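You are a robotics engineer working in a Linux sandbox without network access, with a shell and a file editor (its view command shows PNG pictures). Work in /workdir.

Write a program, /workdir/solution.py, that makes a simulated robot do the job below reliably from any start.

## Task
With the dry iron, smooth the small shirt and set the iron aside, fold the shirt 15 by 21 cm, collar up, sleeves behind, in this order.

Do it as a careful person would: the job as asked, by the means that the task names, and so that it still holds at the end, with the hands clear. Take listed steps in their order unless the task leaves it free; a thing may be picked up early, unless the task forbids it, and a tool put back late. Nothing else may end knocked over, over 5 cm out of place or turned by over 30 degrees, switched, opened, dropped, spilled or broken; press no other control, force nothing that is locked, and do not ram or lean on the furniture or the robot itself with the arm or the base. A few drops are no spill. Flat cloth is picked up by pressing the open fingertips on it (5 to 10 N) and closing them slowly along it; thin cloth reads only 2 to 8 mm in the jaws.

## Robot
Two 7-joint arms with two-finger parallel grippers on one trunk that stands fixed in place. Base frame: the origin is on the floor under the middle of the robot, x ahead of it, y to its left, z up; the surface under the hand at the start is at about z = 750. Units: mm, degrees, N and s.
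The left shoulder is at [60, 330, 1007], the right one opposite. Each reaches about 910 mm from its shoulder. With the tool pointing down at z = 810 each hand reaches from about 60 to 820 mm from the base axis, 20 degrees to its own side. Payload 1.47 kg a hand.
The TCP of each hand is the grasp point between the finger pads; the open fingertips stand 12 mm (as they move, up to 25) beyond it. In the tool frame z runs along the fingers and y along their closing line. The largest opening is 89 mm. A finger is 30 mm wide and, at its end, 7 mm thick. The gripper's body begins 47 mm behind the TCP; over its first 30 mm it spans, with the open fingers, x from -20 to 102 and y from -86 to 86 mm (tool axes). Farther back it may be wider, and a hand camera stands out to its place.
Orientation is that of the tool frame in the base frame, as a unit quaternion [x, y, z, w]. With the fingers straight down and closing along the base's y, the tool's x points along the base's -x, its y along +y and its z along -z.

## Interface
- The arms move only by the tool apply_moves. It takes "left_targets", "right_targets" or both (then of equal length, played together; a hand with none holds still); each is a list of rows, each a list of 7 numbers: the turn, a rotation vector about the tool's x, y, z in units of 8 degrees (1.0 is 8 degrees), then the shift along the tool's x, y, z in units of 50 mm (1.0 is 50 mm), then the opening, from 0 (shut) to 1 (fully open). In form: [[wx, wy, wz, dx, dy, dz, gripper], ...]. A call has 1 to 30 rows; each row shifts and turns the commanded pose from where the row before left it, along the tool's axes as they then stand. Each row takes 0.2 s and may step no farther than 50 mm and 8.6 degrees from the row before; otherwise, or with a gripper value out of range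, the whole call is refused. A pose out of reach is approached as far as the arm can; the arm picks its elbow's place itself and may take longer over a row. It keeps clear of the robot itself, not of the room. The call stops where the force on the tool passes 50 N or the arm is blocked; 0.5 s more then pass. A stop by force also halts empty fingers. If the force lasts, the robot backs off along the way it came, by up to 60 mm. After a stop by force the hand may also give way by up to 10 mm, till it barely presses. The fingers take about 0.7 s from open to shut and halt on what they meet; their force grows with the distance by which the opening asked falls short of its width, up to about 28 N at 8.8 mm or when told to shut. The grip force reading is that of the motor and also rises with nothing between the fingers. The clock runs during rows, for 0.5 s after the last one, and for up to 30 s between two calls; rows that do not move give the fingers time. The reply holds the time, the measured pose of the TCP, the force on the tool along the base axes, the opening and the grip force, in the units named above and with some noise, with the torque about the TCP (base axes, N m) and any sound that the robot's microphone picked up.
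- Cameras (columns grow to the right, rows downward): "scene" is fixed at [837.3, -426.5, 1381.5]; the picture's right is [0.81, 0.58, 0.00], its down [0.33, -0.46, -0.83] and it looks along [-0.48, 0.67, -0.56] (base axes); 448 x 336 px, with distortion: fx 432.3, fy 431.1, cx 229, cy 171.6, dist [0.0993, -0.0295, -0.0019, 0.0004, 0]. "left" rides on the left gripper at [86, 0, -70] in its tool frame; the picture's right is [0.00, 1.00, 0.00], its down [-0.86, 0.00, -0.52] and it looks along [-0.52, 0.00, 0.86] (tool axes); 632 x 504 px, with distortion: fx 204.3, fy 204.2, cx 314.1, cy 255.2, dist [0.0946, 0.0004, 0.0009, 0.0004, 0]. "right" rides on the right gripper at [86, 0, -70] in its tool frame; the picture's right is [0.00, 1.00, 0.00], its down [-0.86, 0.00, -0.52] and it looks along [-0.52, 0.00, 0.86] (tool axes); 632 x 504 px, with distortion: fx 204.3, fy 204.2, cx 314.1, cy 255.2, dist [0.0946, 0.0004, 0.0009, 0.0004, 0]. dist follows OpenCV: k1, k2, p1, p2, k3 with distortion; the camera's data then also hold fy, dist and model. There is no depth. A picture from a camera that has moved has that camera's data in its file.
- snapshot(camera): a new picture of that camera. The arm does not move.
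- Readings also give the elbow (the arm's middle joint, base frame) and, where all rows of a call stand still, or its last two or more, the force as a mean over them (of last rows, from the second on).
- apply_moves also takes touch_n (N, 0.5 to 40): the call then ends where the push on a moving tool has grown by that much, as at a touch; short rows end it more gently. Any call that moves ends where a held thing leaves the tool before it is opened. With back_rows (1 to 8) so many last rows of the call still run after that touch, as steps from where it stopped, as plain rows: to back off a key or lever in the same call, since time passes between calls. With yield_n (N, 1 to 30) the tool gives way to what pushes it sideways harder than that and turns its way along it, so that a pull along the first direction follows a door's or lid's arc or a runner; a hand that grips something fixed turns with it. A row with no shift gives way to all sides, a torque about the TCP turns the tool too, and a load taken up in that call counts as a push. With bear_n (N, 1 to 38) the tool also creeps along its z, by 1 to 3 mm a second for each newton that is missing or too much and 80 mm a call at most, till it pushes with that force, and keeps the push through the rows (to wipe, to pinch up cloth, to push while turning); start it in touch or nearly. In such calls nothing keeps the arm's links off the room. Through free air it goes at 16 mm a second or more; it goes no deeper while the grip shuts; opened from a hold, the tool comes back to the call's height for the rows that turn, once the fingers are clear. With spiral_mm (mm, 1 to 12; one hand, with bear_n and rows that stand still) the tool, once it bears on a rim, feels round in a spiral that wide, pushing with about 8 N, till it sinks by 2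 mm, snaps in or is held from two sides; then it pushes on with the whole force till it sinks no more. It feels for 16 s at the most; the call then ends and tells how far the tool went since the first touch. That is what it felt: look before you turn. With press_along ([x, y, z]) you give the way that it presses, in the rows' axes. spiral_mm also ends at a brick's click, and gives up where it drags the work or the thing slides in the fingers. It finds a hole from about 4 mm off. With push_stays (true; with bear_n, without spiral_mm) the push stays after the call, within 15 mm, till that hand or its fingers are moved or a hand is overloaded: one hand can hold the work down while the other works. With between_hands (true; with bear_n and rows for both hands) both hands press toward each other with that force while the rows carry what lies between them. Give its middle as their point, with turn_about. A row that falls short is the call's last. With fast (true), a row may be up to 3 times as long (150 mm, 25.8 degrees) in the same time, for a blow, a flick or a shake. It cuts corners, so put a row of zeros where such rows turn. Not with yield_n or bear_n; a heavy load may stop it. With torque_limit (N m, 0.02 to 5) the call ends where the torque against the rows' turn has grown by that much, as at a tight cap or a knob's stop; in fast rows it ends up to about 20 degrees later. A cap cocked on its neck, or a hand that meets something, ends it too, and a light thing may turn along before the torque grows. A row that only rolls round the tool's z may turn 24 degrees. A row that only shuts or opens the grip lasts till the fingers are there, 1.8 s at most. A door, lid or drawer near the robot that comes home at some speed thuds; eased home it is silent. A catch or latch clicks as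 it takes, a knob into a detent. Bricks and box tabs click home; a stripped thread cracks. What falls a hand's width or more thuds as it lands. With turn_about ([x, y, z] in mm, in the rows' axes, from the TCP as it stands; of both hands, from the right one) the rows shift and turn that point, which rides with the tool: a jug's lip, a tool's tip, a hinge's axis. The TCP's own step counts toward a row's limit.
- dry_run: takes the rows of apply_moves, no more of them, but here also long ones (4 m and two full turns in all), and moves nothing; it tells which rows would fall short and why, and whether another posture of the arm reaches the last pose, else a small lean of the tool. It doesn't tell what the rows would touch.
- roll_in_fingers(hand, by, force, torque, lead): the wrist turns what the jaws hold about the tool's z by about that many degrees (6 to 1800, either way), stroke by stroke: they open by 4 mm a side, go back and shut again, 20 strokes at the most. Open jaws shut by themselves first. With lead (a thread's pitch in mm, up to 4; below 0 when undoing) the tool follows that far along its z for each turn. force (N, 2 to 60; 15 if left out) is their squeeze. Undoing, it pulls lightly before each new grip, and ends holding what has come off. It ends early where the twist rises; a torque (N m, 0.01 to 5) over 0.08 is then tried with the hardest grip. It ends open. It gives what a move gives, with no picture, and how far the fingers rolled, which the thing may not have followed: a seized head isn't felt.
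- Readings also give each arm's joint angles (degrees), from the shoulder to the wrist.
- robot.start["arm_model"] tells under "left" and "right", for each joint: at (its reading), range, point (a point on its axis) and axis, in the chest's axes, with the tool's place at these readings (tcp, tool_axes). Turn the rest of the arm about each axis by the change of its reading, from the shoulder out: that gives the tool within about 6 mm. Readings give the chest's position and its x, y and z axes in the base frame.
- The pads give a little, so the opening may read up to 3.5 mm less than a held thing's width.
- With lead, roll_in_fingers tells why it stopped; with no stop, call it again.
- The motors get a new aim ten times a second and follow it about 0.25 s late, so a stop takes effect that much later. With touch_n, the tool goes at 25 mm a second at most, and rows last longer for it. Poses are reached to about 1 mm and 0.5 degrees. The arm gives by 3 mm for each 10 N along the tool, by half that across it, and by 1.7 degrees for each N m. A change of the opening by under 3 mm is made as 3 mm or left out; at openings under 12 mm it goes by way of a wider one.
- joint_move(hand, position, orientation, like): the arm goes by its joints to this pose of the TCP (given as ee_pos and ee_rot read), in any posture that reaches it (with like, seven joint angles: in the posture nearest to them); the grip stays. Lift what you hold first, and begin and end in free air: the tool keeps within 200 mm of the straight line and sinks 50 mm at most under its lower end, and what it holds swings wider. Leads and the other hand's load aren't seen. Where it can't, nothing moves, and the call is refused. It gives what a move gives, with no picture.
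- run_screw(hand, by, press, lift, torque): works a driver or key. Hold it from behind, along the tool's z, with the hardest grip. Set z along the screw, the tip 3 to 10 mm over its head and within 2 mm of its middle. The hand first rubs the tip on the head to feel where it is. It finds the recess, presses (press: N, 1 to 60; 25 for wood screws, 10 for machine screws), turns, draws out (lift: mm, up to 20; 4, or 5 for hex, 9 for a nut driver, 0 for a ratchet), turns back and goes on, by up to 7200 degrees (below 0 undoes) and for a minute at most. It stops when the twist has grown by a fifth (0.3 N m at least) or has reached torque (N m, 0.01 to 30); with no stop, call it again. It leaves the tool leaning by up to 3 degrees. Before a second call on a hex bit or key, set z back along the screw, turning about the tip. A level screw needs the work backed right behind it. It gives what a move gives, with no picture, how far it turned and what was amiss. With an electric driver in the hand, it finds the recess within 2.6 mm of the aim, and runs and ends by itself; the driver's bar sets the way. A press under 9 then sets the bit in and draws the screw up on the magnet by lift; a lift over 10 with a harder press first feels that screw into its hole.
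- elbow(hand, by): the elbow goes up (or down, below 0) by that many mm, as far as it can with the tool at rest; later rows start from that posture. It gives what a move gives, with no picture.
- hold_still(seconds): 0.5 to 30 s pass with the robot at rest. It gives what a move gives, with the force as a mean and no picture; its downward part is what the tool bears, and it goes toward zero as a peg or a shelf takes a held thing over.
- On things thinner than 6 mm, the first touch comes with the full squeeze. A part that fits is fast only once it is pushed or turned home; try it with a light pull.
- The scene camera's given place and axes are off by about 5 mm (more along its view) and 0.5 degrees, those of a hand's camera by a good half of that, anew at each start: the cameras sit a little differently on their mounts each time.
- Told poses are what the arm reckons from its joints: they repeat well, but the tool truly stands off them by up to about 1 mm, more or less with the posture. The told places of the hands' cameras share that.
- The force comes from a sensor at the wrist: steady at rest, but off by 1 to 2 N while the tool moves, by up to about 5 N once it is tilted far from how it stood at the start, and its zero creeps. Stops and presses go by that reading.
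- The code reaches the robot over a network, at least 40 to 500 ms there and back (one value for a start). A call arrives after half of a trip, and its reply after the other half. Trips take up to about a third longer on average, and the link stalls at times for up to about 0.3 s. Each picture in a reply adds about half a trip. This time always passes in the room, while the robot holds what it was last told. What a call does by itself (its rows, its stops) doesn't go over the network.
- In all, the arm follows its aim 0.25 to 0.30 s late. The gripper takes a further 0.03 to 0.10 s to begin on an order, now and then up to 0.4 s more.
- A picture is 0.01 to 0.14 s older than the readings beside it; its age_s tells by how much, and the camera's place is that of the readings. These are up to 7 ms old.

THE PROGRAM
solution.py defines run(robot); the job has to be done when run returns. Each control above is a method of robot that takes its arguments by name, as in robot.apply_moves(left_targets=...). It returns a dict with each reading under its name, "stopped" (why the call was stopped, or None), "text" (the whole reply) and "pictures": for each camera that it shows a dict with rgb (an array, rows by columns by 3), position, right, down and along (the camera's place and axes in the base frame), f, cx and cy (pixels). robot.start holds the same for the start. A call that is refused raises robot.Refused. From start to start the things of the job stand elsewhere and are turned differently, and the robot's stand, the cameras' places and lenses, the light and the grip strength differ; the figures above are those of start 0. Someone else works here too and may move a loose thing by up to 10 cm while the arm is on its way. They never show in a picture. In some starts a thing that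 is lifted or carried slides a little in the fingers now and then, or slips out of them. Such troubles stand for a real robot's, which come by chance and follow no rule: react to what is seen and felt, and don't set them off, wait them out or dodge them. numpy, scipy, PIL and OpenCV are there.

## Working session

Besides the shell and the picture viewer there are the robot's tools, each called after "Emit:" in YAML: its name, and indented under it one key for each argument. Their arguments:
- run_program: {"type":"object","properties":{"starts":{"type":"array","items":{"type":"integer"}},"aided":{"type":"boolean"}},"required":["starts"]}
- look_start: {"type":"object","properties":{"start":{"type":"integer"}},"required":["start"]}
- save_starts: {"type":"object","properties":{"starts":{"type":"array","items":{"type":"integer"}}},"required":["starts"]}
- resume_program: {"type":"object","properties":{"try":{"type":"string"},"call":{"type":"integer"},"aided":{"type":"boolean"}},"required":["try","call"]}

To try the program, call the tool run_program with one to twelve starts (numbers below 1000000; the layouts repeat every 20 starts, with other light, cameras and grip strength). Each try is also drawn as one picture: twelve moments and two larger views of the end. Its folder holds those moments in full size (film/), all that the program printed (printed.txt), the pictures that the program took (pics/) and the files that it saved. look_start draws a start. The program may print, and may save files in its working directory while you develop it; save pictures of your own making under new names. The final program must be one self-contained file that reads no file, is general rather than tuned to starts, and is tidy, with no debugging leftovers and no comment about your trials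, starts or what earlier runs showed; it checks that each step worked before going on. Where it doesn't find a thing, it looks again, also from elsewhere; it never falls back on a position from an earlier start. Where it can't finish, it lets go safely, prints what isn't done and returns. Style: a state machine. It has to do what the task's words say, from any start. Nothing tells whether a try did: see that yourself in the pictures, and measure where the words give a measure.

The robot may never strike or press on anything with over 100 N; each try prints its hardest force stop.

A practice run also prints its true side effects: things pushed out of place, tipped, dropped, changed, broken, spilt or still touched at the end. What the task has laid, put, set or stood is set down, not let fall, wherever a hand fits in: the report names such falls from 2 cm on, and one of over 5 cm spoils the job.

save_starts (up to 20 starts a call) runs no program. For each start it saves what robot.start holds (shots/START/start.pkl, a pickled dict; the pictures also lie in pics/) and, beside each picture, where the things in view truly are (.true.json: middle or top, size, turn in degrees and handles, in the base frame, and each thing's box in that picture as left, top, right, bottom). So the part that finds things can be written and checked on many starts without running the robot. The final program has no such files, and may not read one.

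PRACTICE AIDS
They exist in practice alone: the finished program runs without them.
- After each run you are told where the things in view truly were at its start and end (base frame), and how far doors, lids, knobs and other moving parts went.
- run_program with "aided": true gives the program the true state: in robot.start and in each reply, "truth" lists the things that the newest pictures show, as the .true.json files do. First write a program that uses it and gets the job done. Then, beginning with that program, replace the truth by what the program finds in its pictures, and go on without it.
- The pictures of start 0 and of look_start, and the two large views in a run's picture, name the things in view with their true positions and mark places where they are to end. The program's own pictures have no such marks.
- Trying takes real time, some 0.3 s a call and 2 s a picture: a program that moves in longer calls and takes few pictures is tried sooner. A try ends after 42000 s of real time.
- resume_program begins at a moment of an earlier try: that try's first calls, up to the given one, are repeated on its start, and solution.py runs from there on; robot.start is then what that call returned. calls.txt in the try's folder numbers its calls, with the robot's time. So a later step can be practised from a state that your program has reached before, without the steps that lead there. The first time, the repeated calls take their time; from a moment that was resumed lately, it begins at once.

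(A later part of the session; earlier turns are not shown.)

View /workdir/out/m_scene.jpg

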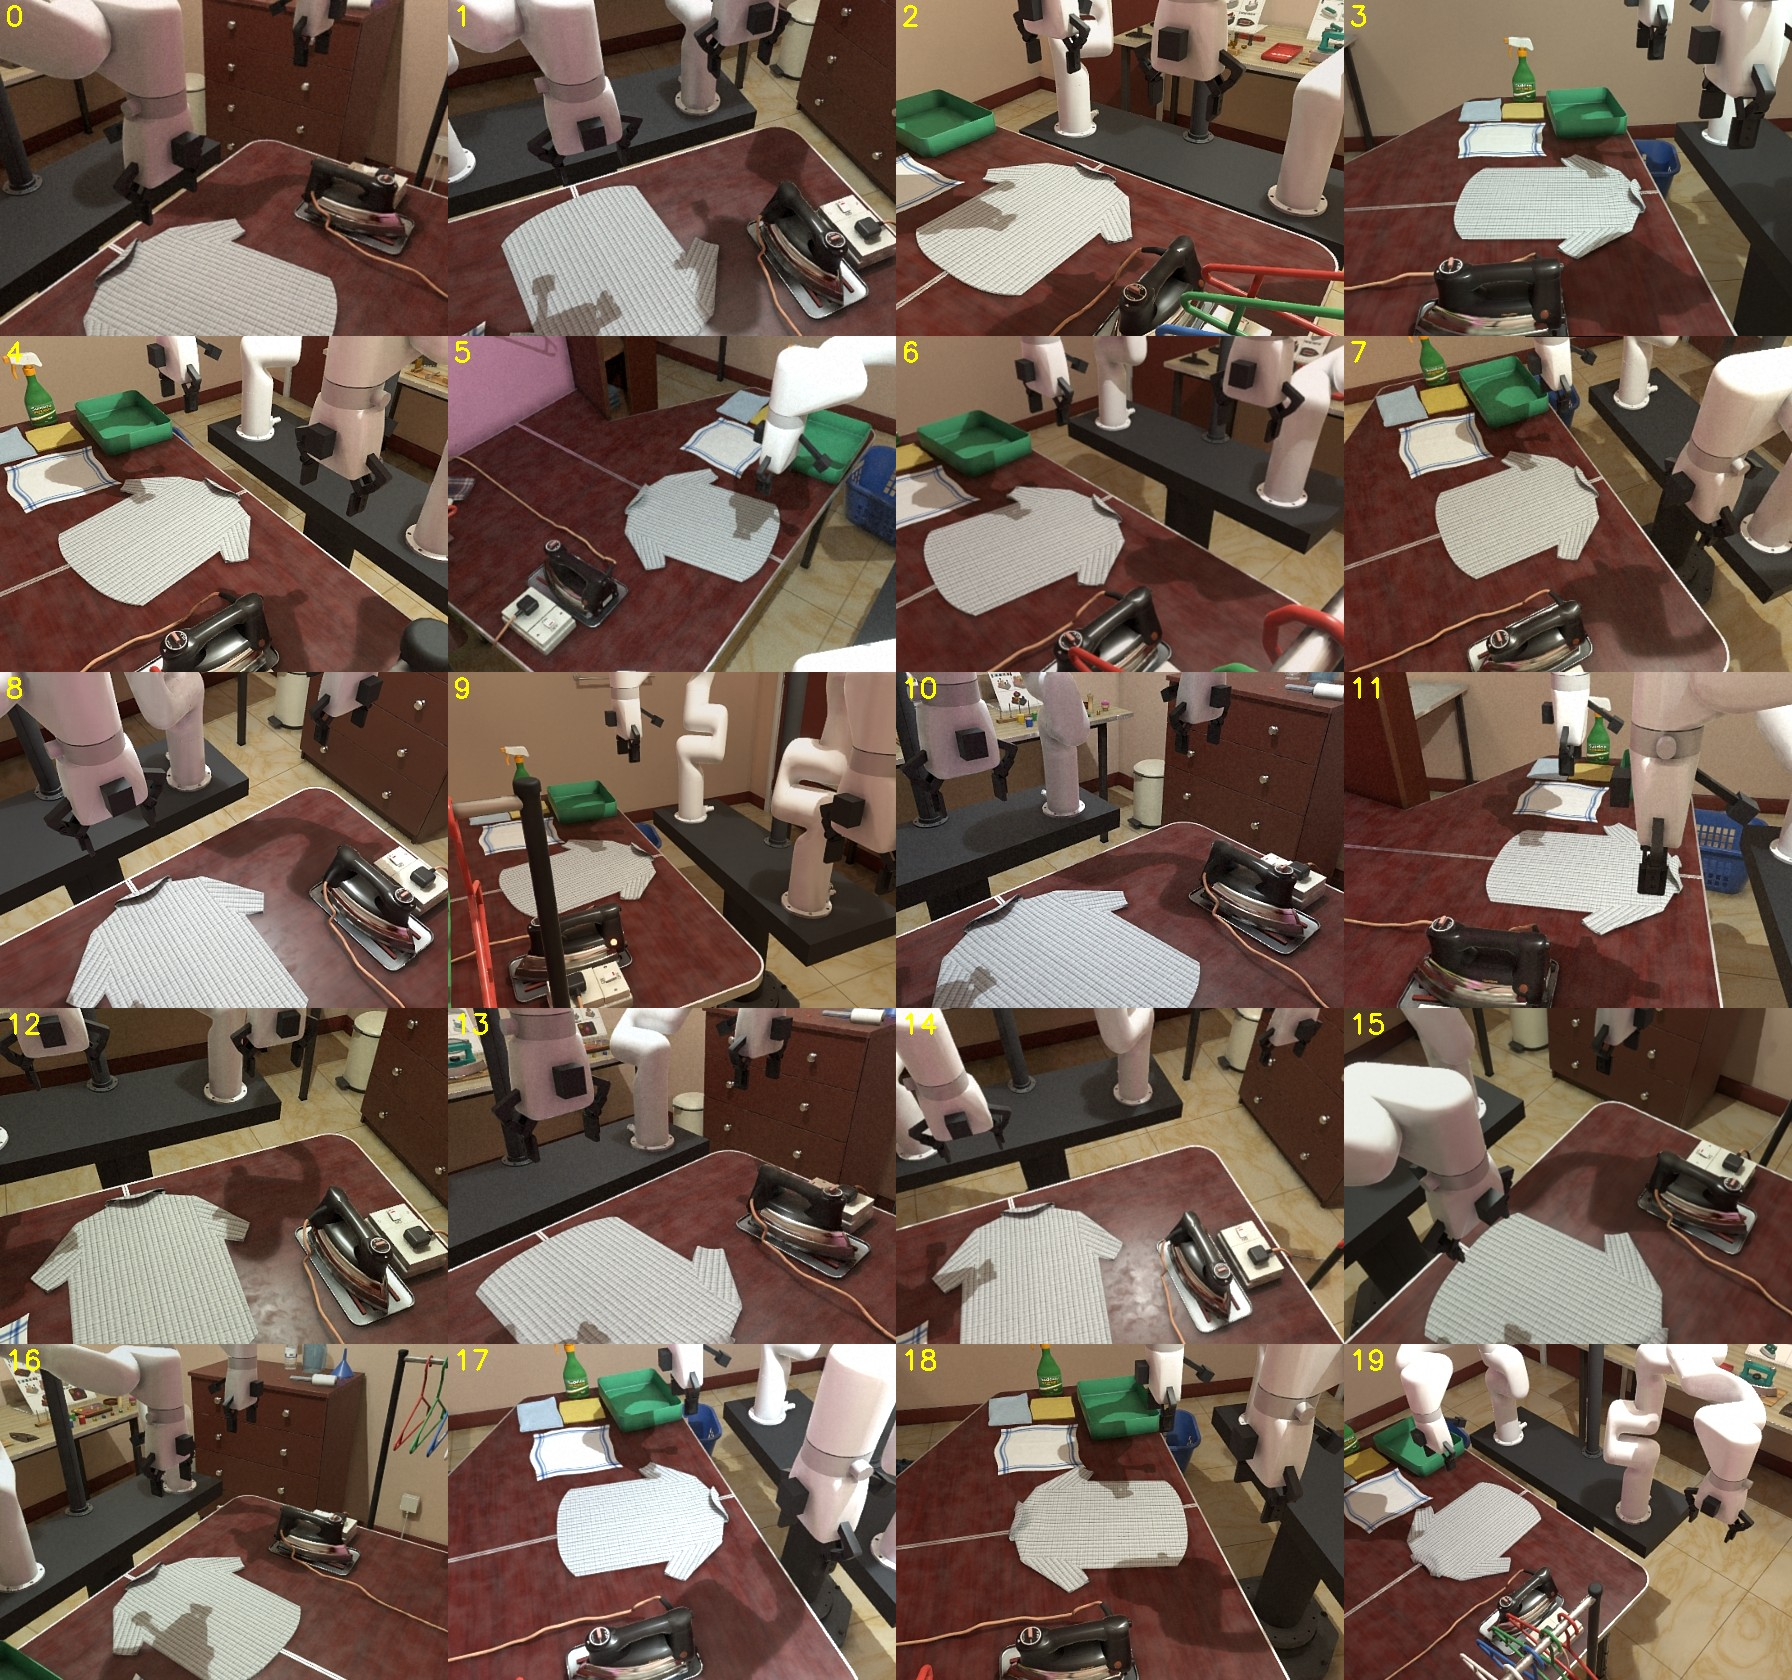

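View /workdir/out/m_right.jpg

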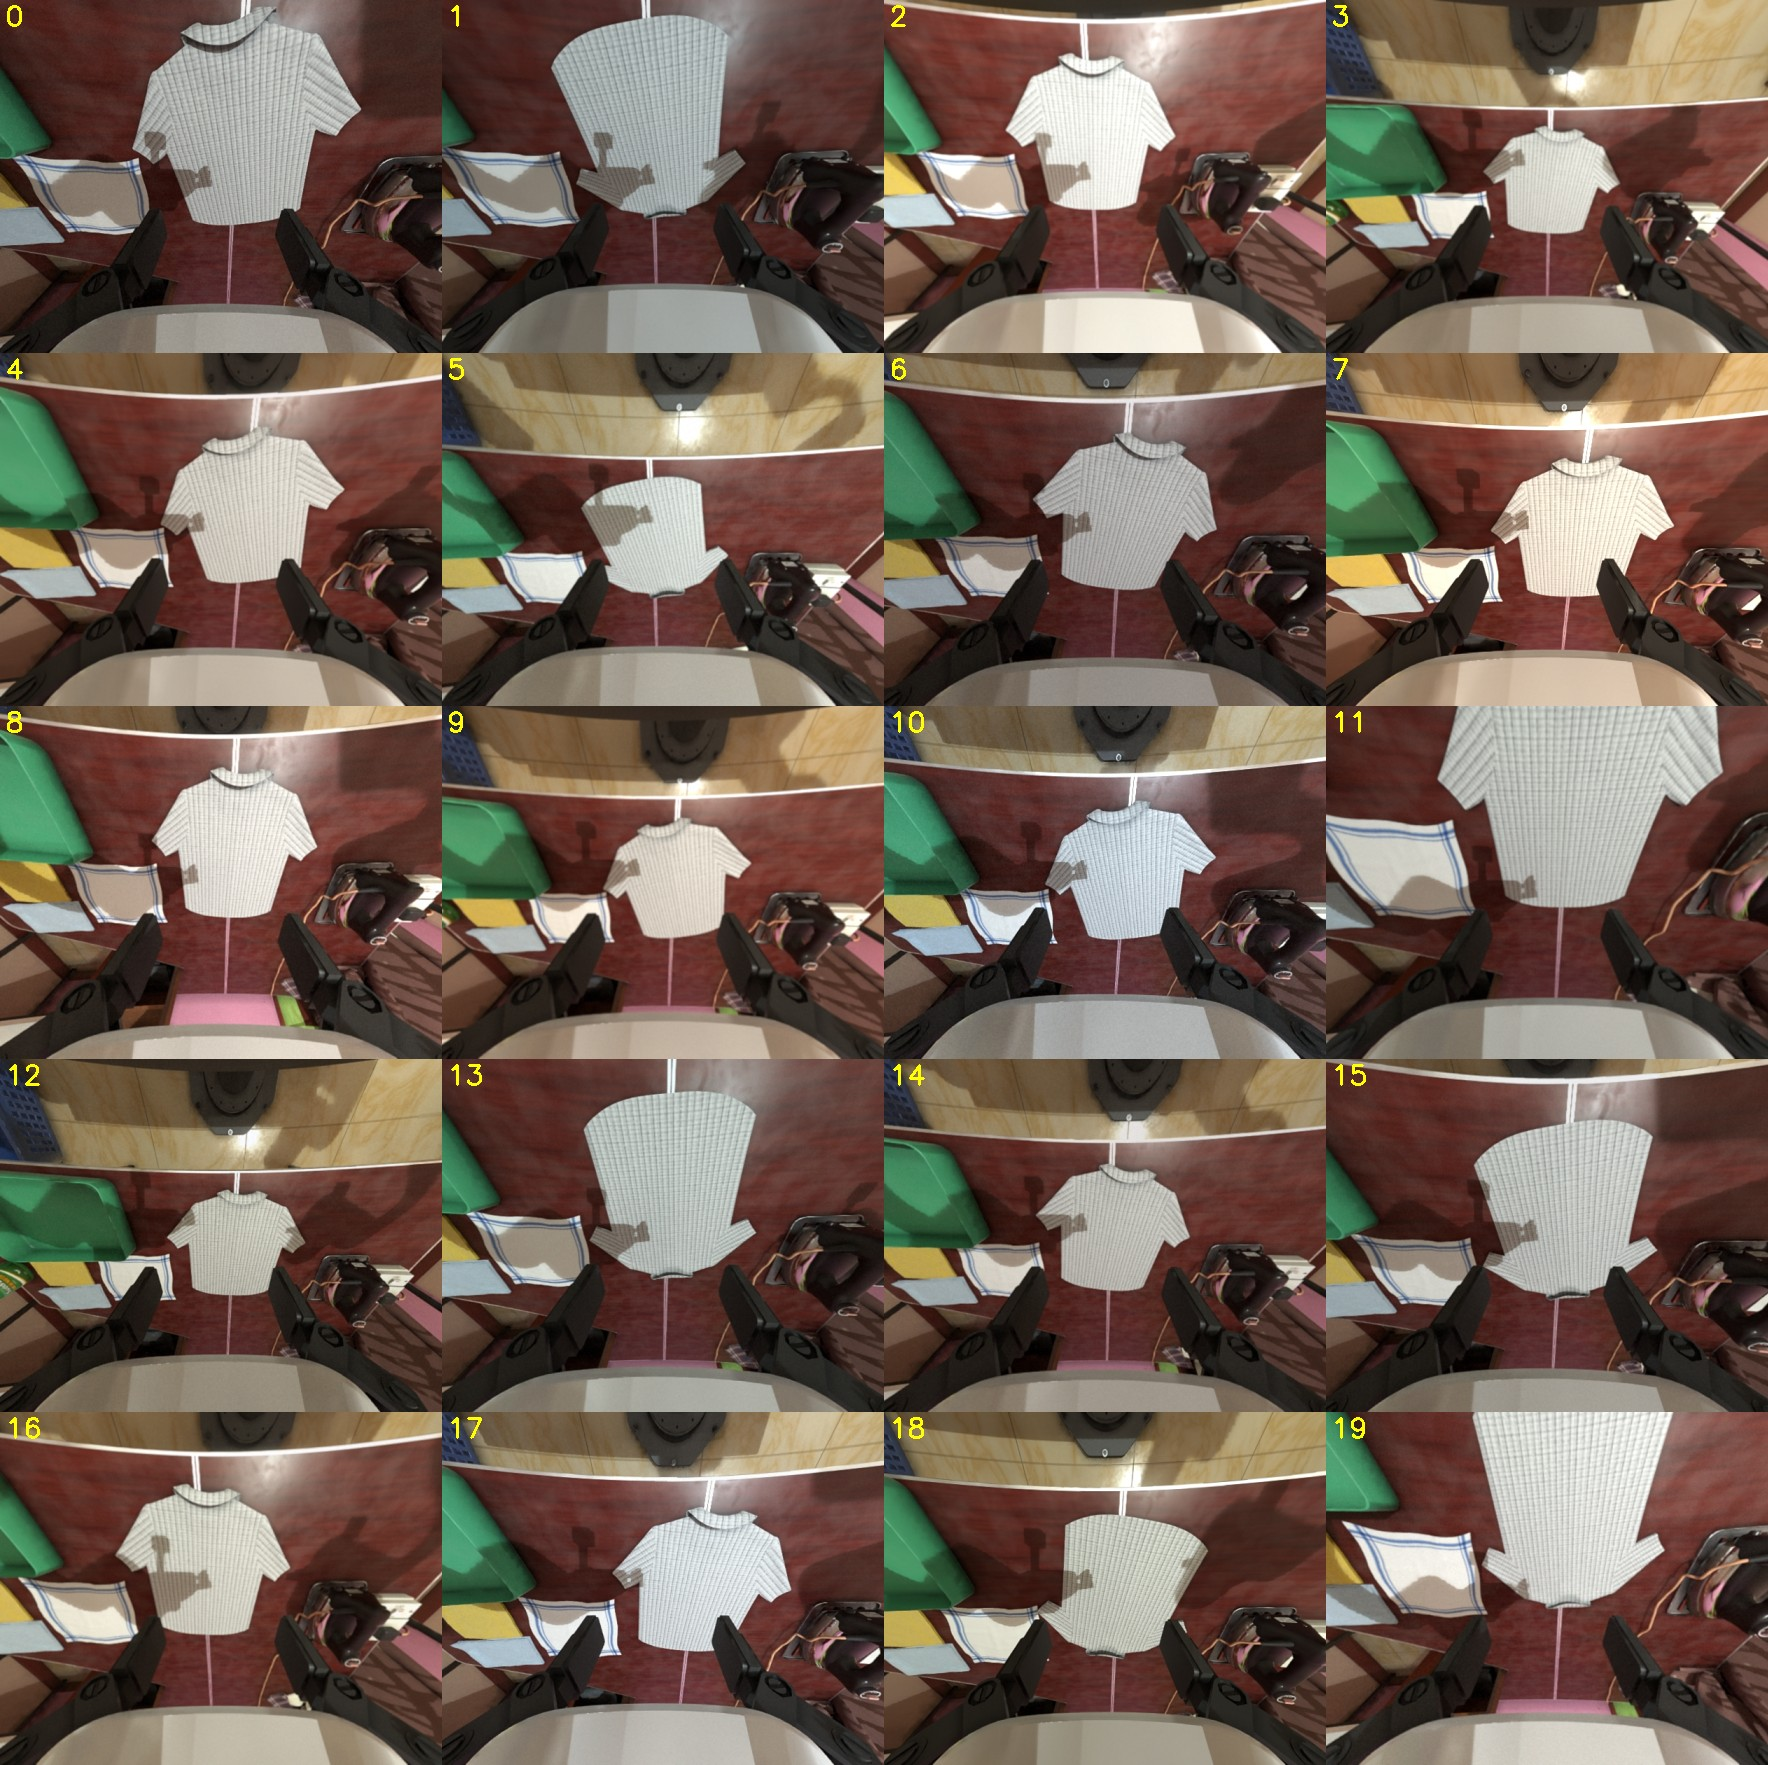

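View /workdir/out/m_left.jpg

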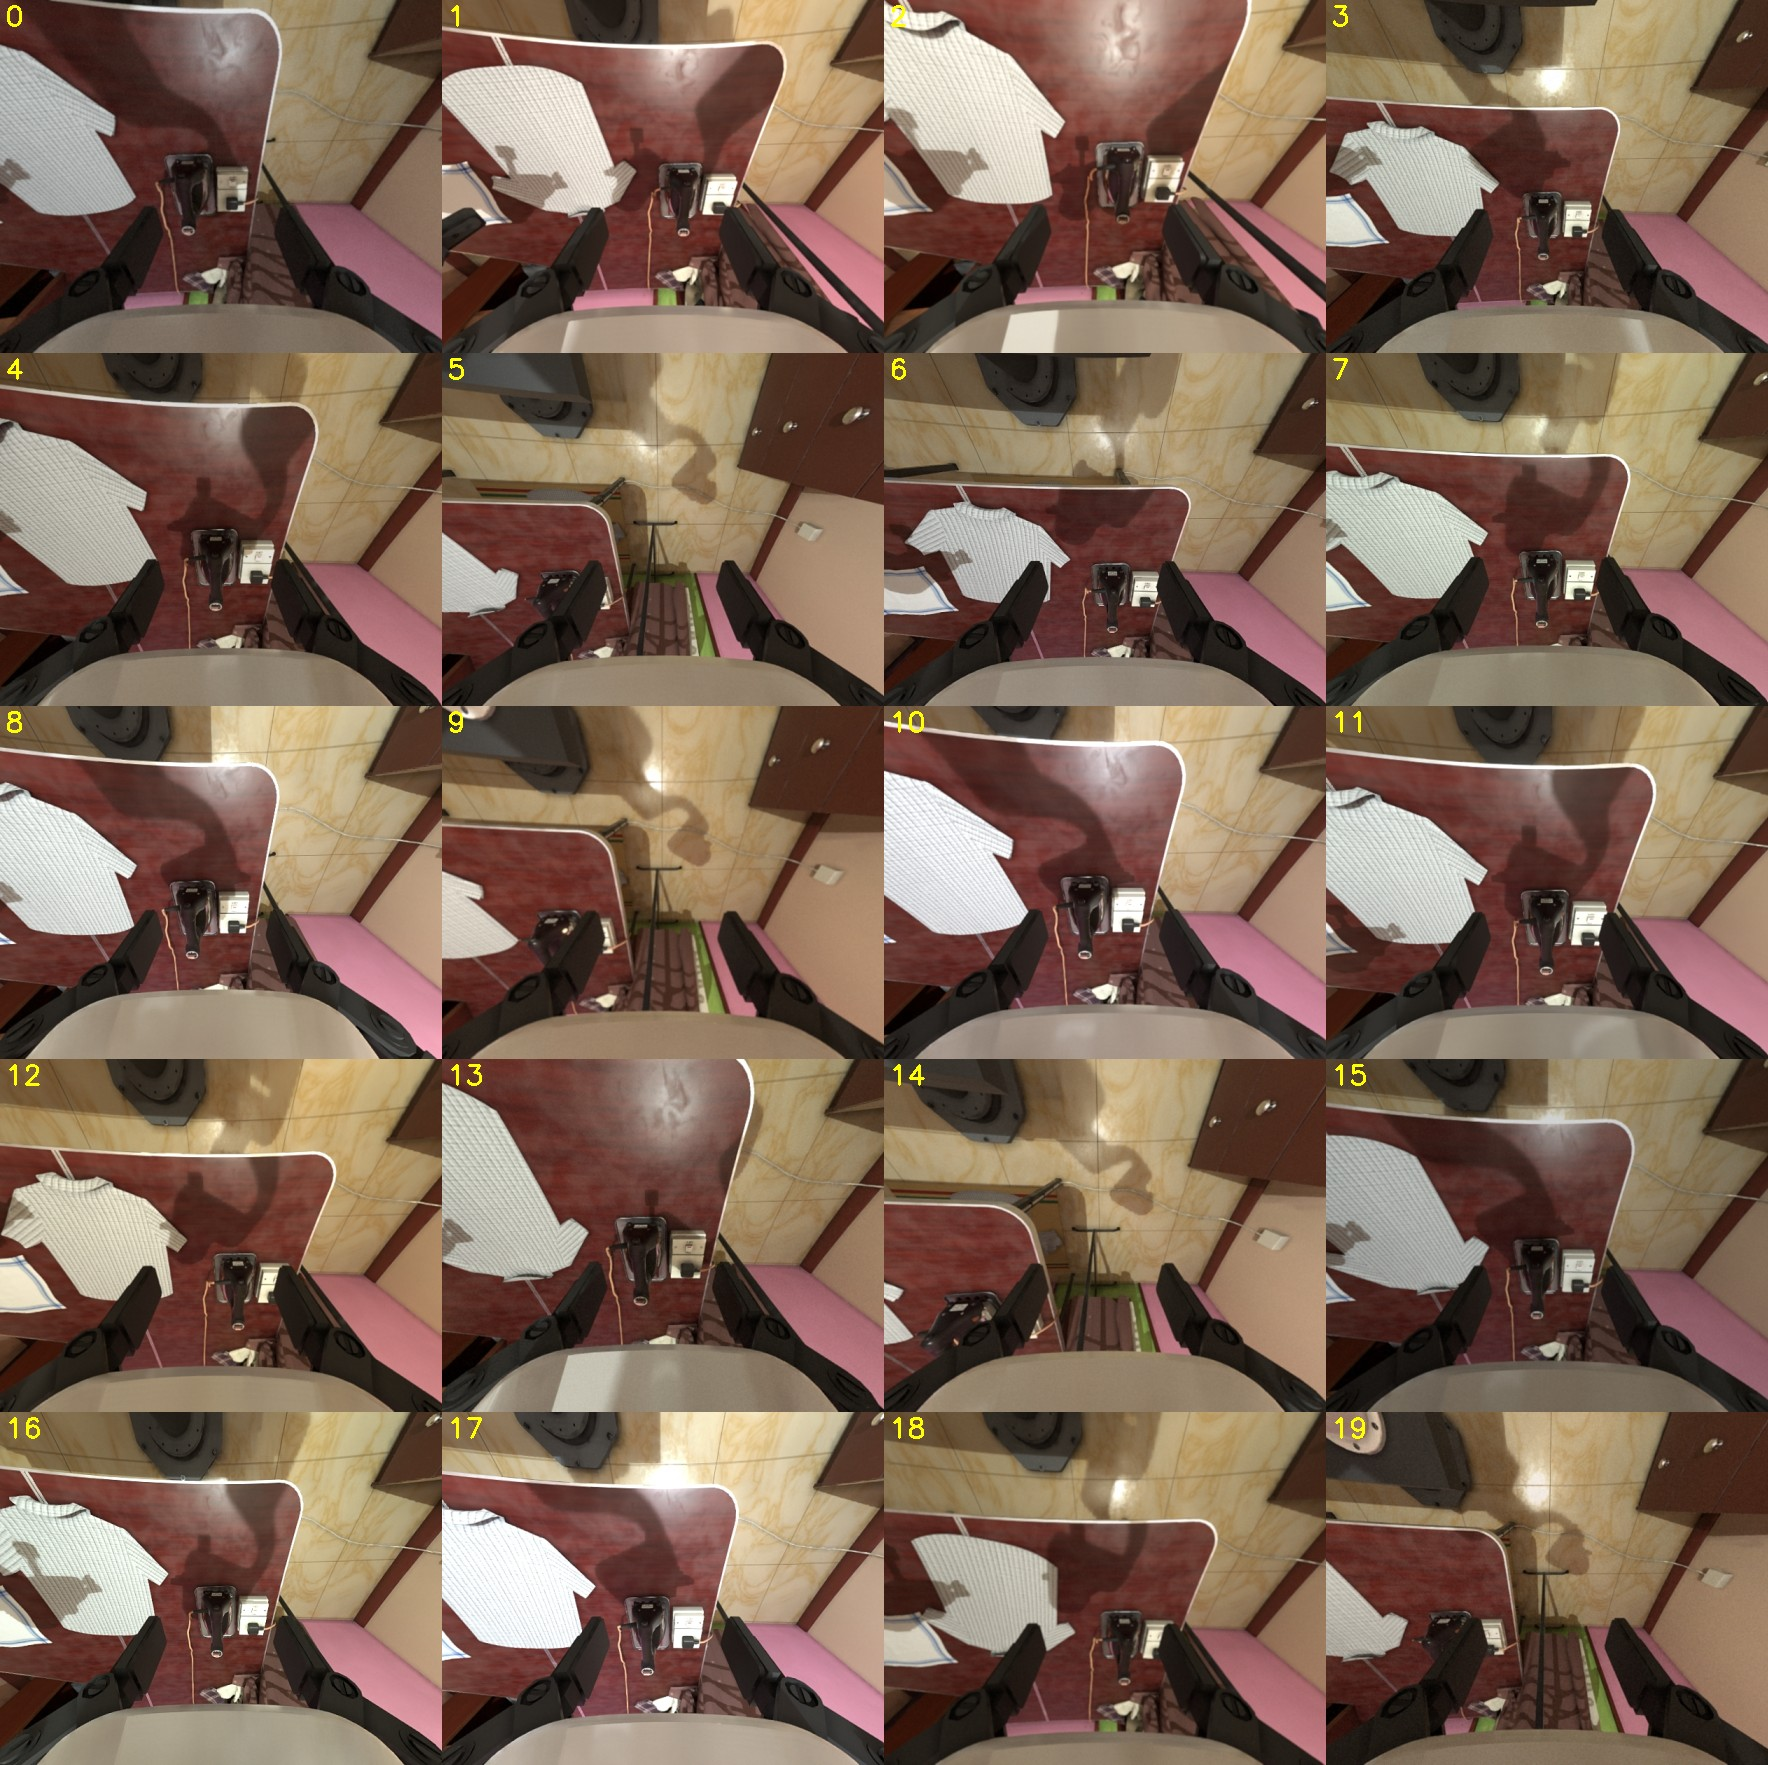

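```bash
cd /workdir; cat > tools/z.py <<'E'
import pickle,cv2,numpy as np
def g(s,c): return pickle.load(open(f'shots/{s}/start.pkl','rb'))['pictures'][c]['rgb'][:,:,::-1]
def cr(im,x0,y0,w,h,W=800): 
    return cv2.resize(im[y0:y0+h,x0:x0+w],(W,int(W*0.75)),interpolation=cv2.INTER_CUBIC)
a=cr(g(0,'right'),180,0,360,270); b=cr(g(13,'right'),200,180,260,195)
c=cr(g(12,'scene'),270,150,178,134); d=cr(g(3,'scene'),80,220,155,116)
e=cr(g(8,'scene'),60,180,200,150); f=cr(g(13,'left'),200,200,200,150)
cv2.imwrite('out/z.jpg',np.vstack([np.hstack([a,b]),np.hstack([c,d]),np.hstack([e,f])]),[1,90])
E
python3 tools/z.py
```

```text
(no output)
```

View /workdir/out/z.jpg

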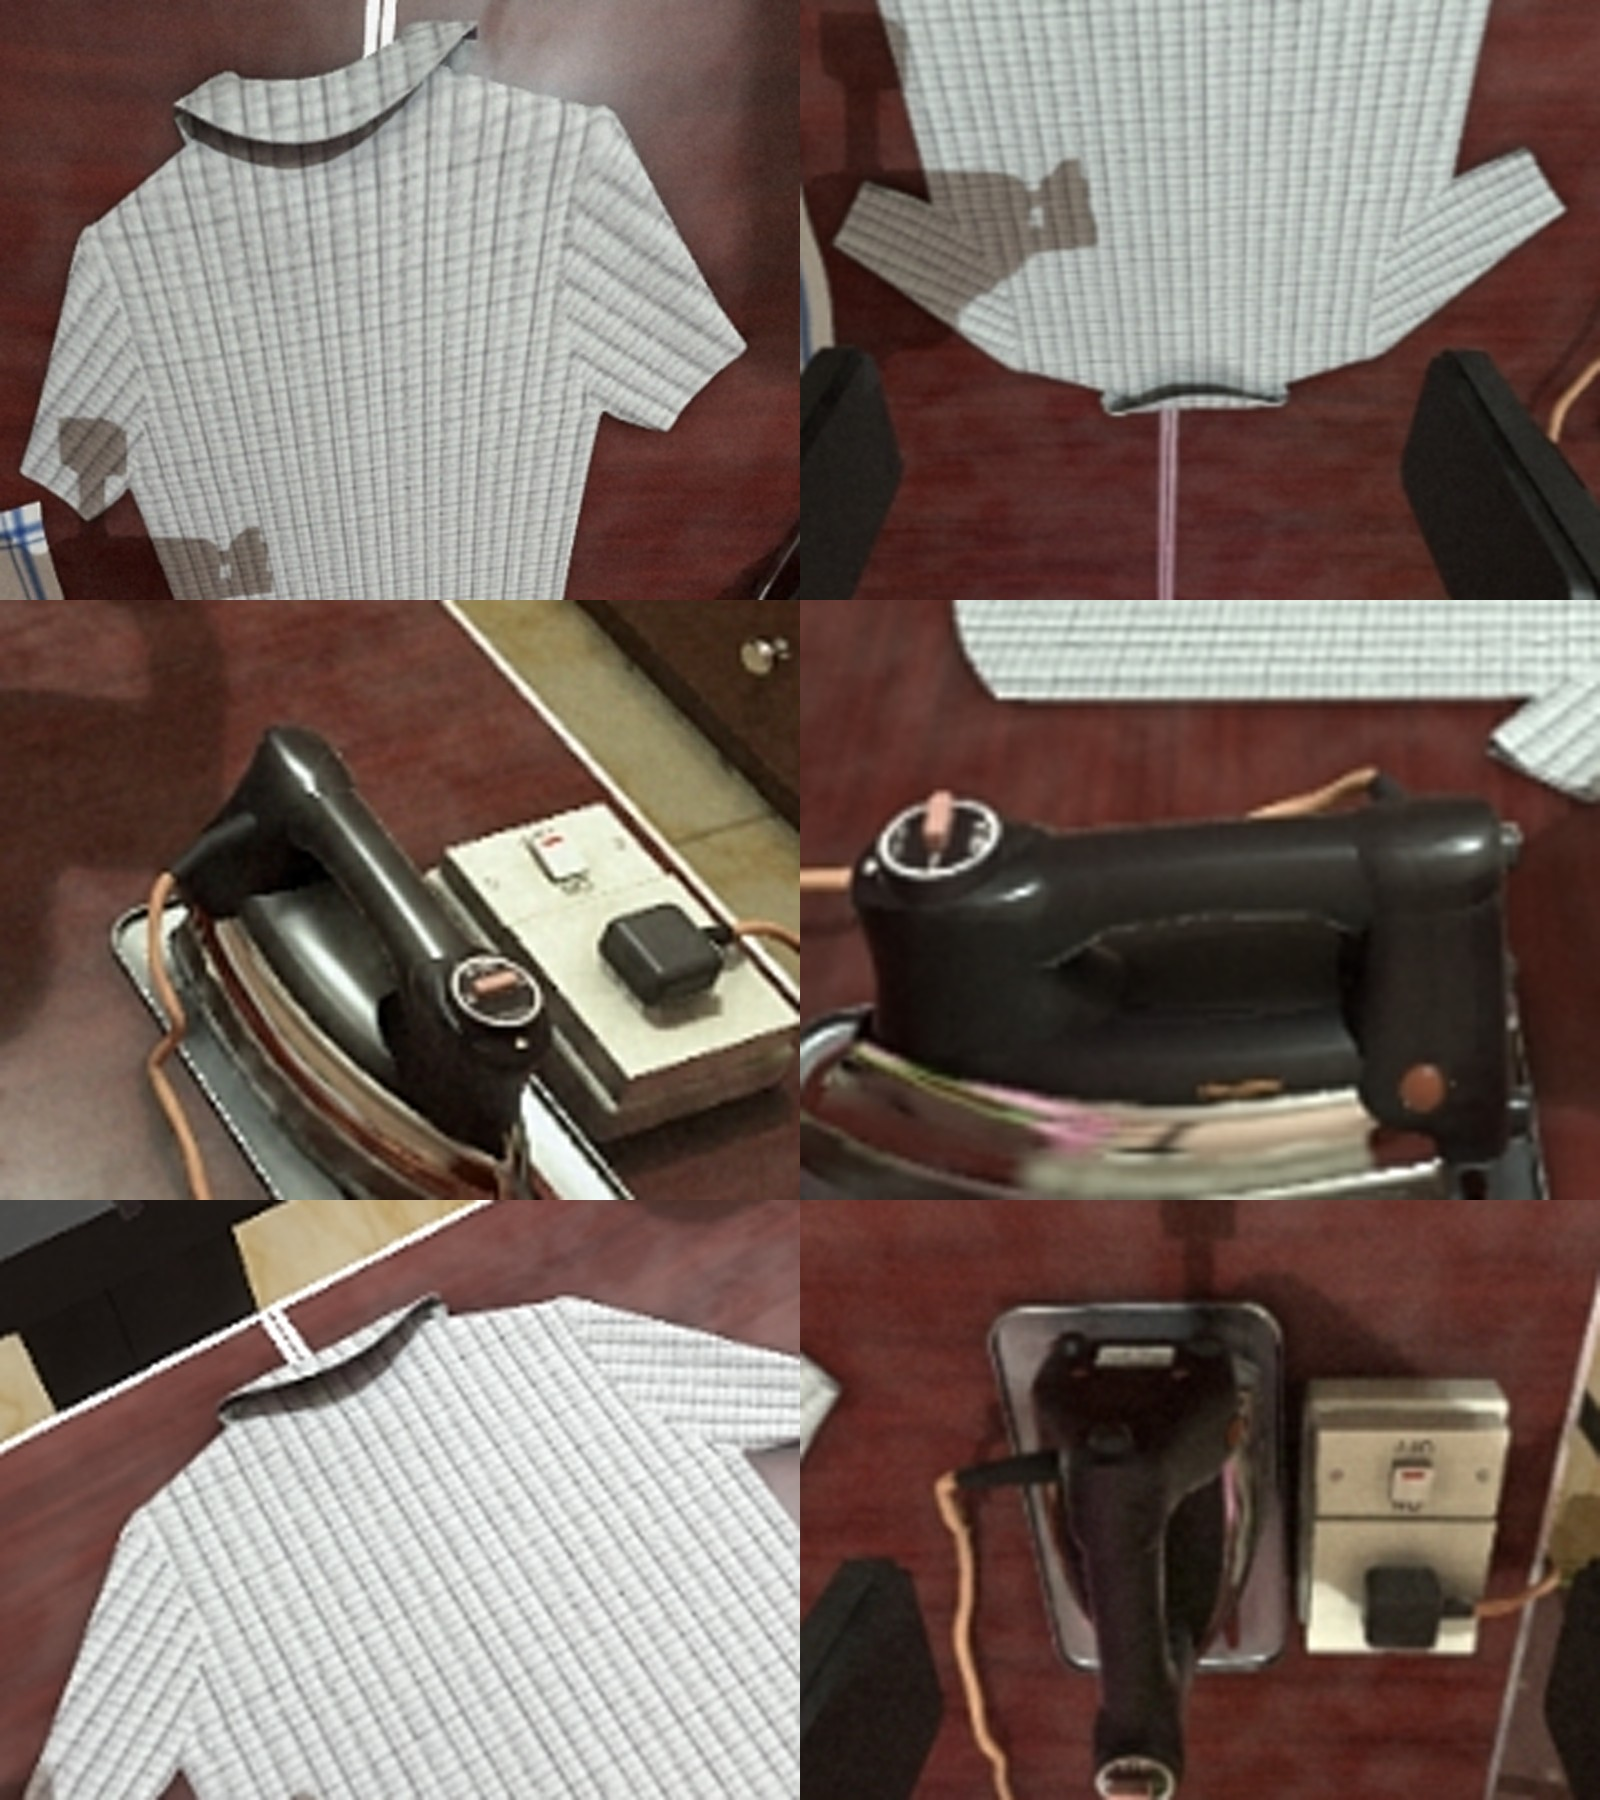

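Emit:
look_start:
  start: 1

```text
time_s: 0.0
left_ee_pos: [396.5, 238.6, 1091.5]
left_ee_rot: [0.0, 1.0, 0.001, 0.001]
left_force: [0.0, 0.0, 0.0]
left_wrist_torque: [0.0, 0.0, 0.0]
left_finger_gap: 88.8
left_grasp_force: 0.1
left_joint angles: [83.6, -42.8, -45.1, 118.7, -29.0, 93.9, -134.9]
left_elbow: [77.9, 505.0, 1247.1]
right_ee_pos: [459.7, -51.8, 1015.2]
right_ee_rot: [0.0, 1.0, 0.0, 0.0]
right_force: [0.0, 0.0, 0.0]
right_wrist_torque: [0.0, 0.0, 0.0]
right_finger_gap: 88.8
right_grasp_force: 0.0
right_joint angles: [29.7, 1.8, 5.2, 106.8, -0.2, 71.4, -145.0]
right_elbow: [111.0, -295.1, 1298.2]
chest position: [-0.1, -0.1, 1006.9]
chest axes: [[1.0, -0.0002, 0.0], [0.0002, 1.0, 0.0], [0.0, 0.0, 1.0]]
pictures: runs/002_start1/pics/000_scene.png, runs/002_start1/pics/000_right.png, runs/002_start1/pics/000_left.png
```

```bash
cd /workdir; mkdir -p dev; cat > dev/lib0.py <<'E'
import time, pickle, json
import numpy as np, cv2
from scipy.spatial.transform import Rotation as Rot
HANDS=('left','right')
def down(yaw=0.,tilt=0.):
    """tool pointing down, turned by yaw about the vertical; tilt leans the fingers toward heading yaw"""
    return Rot.from_euler('z',yaw,degrees=True)*Rot.from_euler('y',180-tilt,degrees=True)
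class Bot:
    def __init__(s,robot):
        s.r=robot; s.last=robot.start
        s.cmd={h:s.meas(h) for h in HANDS}
        s.grip={h:(1.0 if s.last[h+'_finger_gap']>85 else (0.0 if s.last[h+'_grasp_force']>5 else s.last[h+'_finger_gap']/89)) for h in HANDS}
        s.t0=time.time()
    def meas(s,h): return np.array(s.last[h+'_ee_pos'],float),Rot.from_quat(s.last[h+'_ee_rot'])
    def sync(s):
        for h in HANDS: s.cmd[h]=s.meas(h)
    def log(s,tag,hs=HANDS):
        l=s.last
        print(f"[{tag}] t={l['time_s']} real={time.time()-s.t0:.0f} stop={l.get('stopped')}")
        for h in hs:
            e=(s.cmd[h][1].inv()*s.meas(h)[1]).as_rotvec(degrees=True)
            print('   ',h,l[h+'_ee_pos'],'err',np.round(s.meas(h)[0]-s.cmd[h][0],1),np.round(e,1),'F',l[h+'_force'],'T',l[h+'_wrist_torque'],'gap',l[h+'_finger_gap'],l[h+'_grasp_force'],'q',l[h+'_joint angles'])
    def rows(s,h,poses):
        p,R=s.cmd[h]; out=[]
        for q,S,g in poses:
            out.append([*((R.inv()*S).as_rotvec(degrees=True)/8),*(R.inv().apply(q-p)/50),float(g)])
            p,R=q,S
        return [[float(v) for v in r] for r in out]
    def play(s,plans,**kw):
        n=len(next(iter(plans.values())))
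        for i in range(0,n,30):
            a={h+'_targets':s.rows(h,pl[i:i+30]) for h,pl in plans.items()}
            s.last=s.r.apply_moves(**a,**kw)
            for h,pl in plans.items():
                q,S,g=pl[i:i+30][-1]; s.cmd[h]=(q,S); s.grip[h]=g
            if s.last['stopped'] or 'bear_n' in kw or 'touch_n' in kw:
                for h in plans: s.cmd[h]=s.meas(h)
            if s.last['stopped']: break
        return s.last
    def line(s,h,q,S=None,g=None,n=None,step=40,start=None):
        p,R,g0=start or (*s.cmd[h],s.grip[h])
        q=np.array(q,float); S=R if S is None else S; g=g0 if g is None else g
        w=(R.inv()*S).as_rotvec()
        n=n or max(1,int(np.ceil(np.linalg.norm(q-p)/step)),int(np.ceil(np.degrees(np.linalg.norm(w))/7.5)))
        return [(p+(q-p)*k/n,R*Rot.from_rotvec(w*k/n),g0+(g-g0)*k/n) for k in range(1,n+1)]
    def go(s,h,q,S=None,g=None,step=40,n=None,**kw):
        return s.play({h:s.line(h,q,S,g,step=step,n=n)},**kw)
    def go2(s,tg,step=40,n=None,**kw):
        n=n or max(len(s.line(h,*t,step=step)) for h,t in tg.items())
        return s.play({h:s.line(h,*t,n=n) for h,t in tg.items()},**kw)
    def snap(s,c):
        r=s.r.snapshot(camera=c); s.last=r if 'left_ee_pos' in r else s.last
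        s.truth=r.get('truth'); return r['pictures'][c]
def thing(truth,name):
    if isinstance(truth,dict): truth=truth['things']
    for t in truth or []:
        if t['name']==name: return t
E
cat > dev/e1.py <<'E'
def run(robot):
    b=Bot(robot)
    print(robot.start.keys()); print([m for m in dir(robot) if not m.startswith('_')])
    tr=robot.start['truth']
    iron=thing(tr,'dry iron'); sh=thing(tr,'small shirt')
    h=np.array(iron['handles'][0]); c=np.array(sh['centre'])
    r=b.go2({'left':(h+[90,0,170],down(0,-31)),'right':([c[0]+70,c[1],1030],down(0,-31))})
    print(r['text']); print(r.keys(), r['pictures'].keys())
    b.log('over')
    b.snap('left'); b.snap('right'); b.log('snap')
    b.go2({'left':(h+[0,0,90],down(0,0)),'right':([400,-350,1000],down(0,0))}); b.log('above')
    b.snap('left')
    b.go('left',h+[8,0,-3],g=0.7,step=20); b.log('at')
    b.snap('left')
    b.go('left',b.cmd['left'][0],g=0.); b.log('shut')
    print(b.last['text'])
    b.go('left',b.cmd['left'][0]+[0,0,40],step=10); b.log('lift')
    b.last=robot.hold_still(seconds=1); b.log('still')
    b.snap('left'); b.snap('scene'); print(thing(b.truth,'dry iron'))
    b.go('left',[c[0]-60,c[1]+60,b.cmd['left'][0][2]],step=30); b.log('over shirt')
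    b.snap('scene'); print(thing(b.truth,'dry iron'))
    b.go('left',b.cmd['left'][0]-[0,0,60],step=5,touch_n=8); b.log('touch'); print(b.last['text'])
    b.go('left',b.cmd['left'][0]+[130,0,0],step=15); b.log('stroke')
    b.go('left',b.cmd['left'][0]+[0,0,50],step=15); b.log('up')
    b.snap('scene'); print(thing(b.truth,'dry iron'));print(thing(b.truth,'small shirt'))
    b.go('left',h+[8,0,40],step=30); b.log('over rest')
    b.go('left',b.cmd['left'][0]-[0,0,60],step=5,touch_n=8); b.log('touch'); 
    b.go('left',b.cmd['left'][0],g=0.7); b.go('left',b.cmd['left'][0]+[0,0,120]); b.log('off')
    b.go('right',[c[0]+70,c[1],1030],down(0,-31)); b.snap('right');print(thing(b.truth,'small shirt'))
E
cat dev/lib0.py dev/e1.py > solution.py
```

```text
(no output)
```

Emit:
run_program:
  starts: [0]
  aided: true

```text
start 0: the program ran to its end; ended at 36 s after 24 calls; force stops 0; side effects: none; picture: runs/003_start0/film.png
truly, at the start (base frame, mm): dry iron middle [618.0, 350.0, 816.0], turned 0.0 degrees; small shirt middle [498.0, -21.0, 752.0], its own corners (two of the hem, then the upper outer ends) [[651.0, 159.0, 751.0], [699.0, -144.0, 751.0], [352.0, -177.0, 753.0], [311.0, 83.0, 753.0]], the middle of its top edge [299.0, -52.0, 756.0], 100% lying open; socket switch middle [568.0, 472.0, 797.0], turned to 11.0 degrees (shut -11.0, open 11.0); heat dial of the iron middle [666.0, 352.0, 876.0], turned to 270.0 degrees (shut 0.0, open 270.0); iron plug middle [635.0, 472.0, 800.0], turned 0.0 degrees; iron rest middle [618.0, 350.0, 755.0], turned -88.0 degrees; plastic hanger middle [750.0, 658.0, 1147.0], turned -90.0 degrees; handkerchief middle [626.0, -376.0, 751.0], its own corners [[501.0, -245.0, 751.0], [492.0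, -483.0, 752.0], [734.0, -496.0, 752.0], [744.0, -259.0, 751.0]], 100% lying open
truly, at the end (base frame, mm): dry iron middle [614.0, 361.0, 816.0], turned 3.0 degrees; small shirt middle [498.0, -21.0, 752.0], its own corners (two of the hem, then the upper outer ends) [[651.0, 159.0, 751.0], [699.0, -144.0, 751.0], [352.0, -177.0, 753.0], [311.0, 83.0, 753.0]], the middle of its top edge [299.0, -52.0, 756.0], 100% lying open; heat dial of the iron middle [662.0, 366.0, 876.0], turned to 270.0 degrees (shut 0.0, open 270.0); iron plug middle [635.0, 472.0, 800.0], turned 0.0 degrees; socket switch middle [568.0, 472.0, 797.0], turned to 11.0 degrees (shut -11.0, open 11.0); iron rest middle [618.0, 350.0, 755.0], turned -88.0 degrees; handkerchief middle [626.0, -376.0, 751.0], its own corners [[501.0, -245.0, 751.0], [492.0, -483.0, 752.0], [734.0, -496.0, 752.0], [744.0, -259.0, 751.0]], 100% lying open
truly, parts that move: socket switch turns from -11 (shut) to 11 (open) degrees: 11 at the start, 11 to 11 on the way, 11 at the end; heat dial of the iron turns from 0 (shut) to 270 (open) degrees: 270 at the start, 270 to 270 on the way, 270 at the end
e
    left [567.8, 38.8, 888.5] err [-0.3  0.3  0. ] [ 0.  -0.1  0. ] F [0.1, 0.0, -0.4] T [-0.01, 0.0, -0.02] gap 0.0 22.6 q [91.3, 66.6, -88.5, 99.6, 68.3, 76.3, 173.1]
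    right [381.7, -357.7, 973.7] err [-18.3  -7.7 -26.3] [ 0.1 -5.8 -0. ] F [0.2, -0.1, 0.2] T [0.0, 0.03, -0.01] gap 88.8 0.0 q [13.8, -36.1, -16.5, 148.0, -11.1, 61.4, -175.3]
{'name': 'dry iron', 'centre': [613.0, 368.0, 816.0], 'size': [230.0, 115.0, 113.0], 'yaw': 1.0, 'tilt': 0, 'foot_top_z': [760.0, 872.0], 'handles': [[589.0, 369.0, 861.0]]}
{'name': 'small shirt', 'centre': [498.0, -21.0, 752.0], 'corners': [[710.0, -121.0, 751.0], [651.0, 159.0, 751.0], [311.0, 83.0, 753.0], [476.0, -248.0, 755.0]], 'top_z': 777.0, 'own_corners': [[651.0, 159.0, 751.0], [699.0, -144.0, 751.0], [352.0, -177.0, 753.0], [311.0, 83.0, 753.0]], 'lies_open': 1.0, 'neck': [299.0, -52.0, 756.0]}
[over rest] t=28.5 real=201 stop=None
    left [601.5, 352.3, 900.5] err [-0.5  0.3 -0.5] [ 0.1  0.  -0. ] F [0.2, 0.2, -0.1] T [-0.03, 0.03, -0.02] gap 0.0 23.1 q [66.3, 58.6, -90.3, 110.7, 66.3, 73.5, 137.0]
    right [381.7, -357.7, 973.7] err [-18.3  -7.7 -26.3] [ 0.1 -5.8 -0. ] F [0.0, -0.3, 0.3] T [0.03, 0.0, 0.0] gap 88.8 0.2 q [13.8, -36.1, -16.5, 148.0, -11.1, 61.4, -175.3]
[touch] t=30.0 real=213 stop=stopped in row 4 (left hand): the force on the tool changed by as much as was asked; the commanded pose now lies on the row's line, as far along as the tool got
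    left [601.5, 351.6, 894.0] err [0. 0. 0.] [0. 0. 0.] F [0.0, -0.7, 0.1] T [-0.04, 0.04, -0.01] gap 0.0 22.6 q [66.2, 58.8, -89.6, 111.1, 66.7, 72.7, 137.0]
    right [381.7, -357.6, 973.8] err [-18.3  -7.6 -26.2] [ 0.1 -5.8 -0. ] F [0.0, -0.3, 0.3] T [0.04, 0.0, -0.01] gap 88.8 0.1 q [13.8, -36.1, -16.5, 148.0, -11.1, 61.4, -175.3]
[off] t=32.6 real=241 stop=None
    left [601.3, 352.3, 1014.3] err [-0.2  0.7  0.3] [ 0.1  0.  -0.1] F [0.2, -0.1, -0.2] T [-0.01, 0.02, -0.02] gap 62.4 0.0 q [66.2, 52.1, -99.6, 100.3, 56.5, 84.5, 142.4]
    right [381.8, -357.6, 973.7] err [-18.2  -7.6 -26.3] [ 0.1 -5.8 -0. ] F [-0.2, -0.2, 0.2] T [0.02, -0.02, -0.01] gap 88.8 0.1 q [13.8, -36.1, -16.5, 148.0, -11.1, 61.4, -175.3]
{'name': 'small shirt', 'centre': [498.0, -21.0, 752.0], 'corners': [[710.0, -121.0, 751.0], [651.0, 159.0, 751.0], [311.0, 83.0, 753.0], [476.0, -248.0, 755.0]], 'top_z': 777.0, 'own_corners': [[651.0, 159.0, 751.0], [699.0, -144.0, 751.0], [352.0, -177.0, 753.0], [311.0, 83.0, 753.0]], 'lies_open': 1.0, 'neck': [299.0, -52.0, 756.0]}
```

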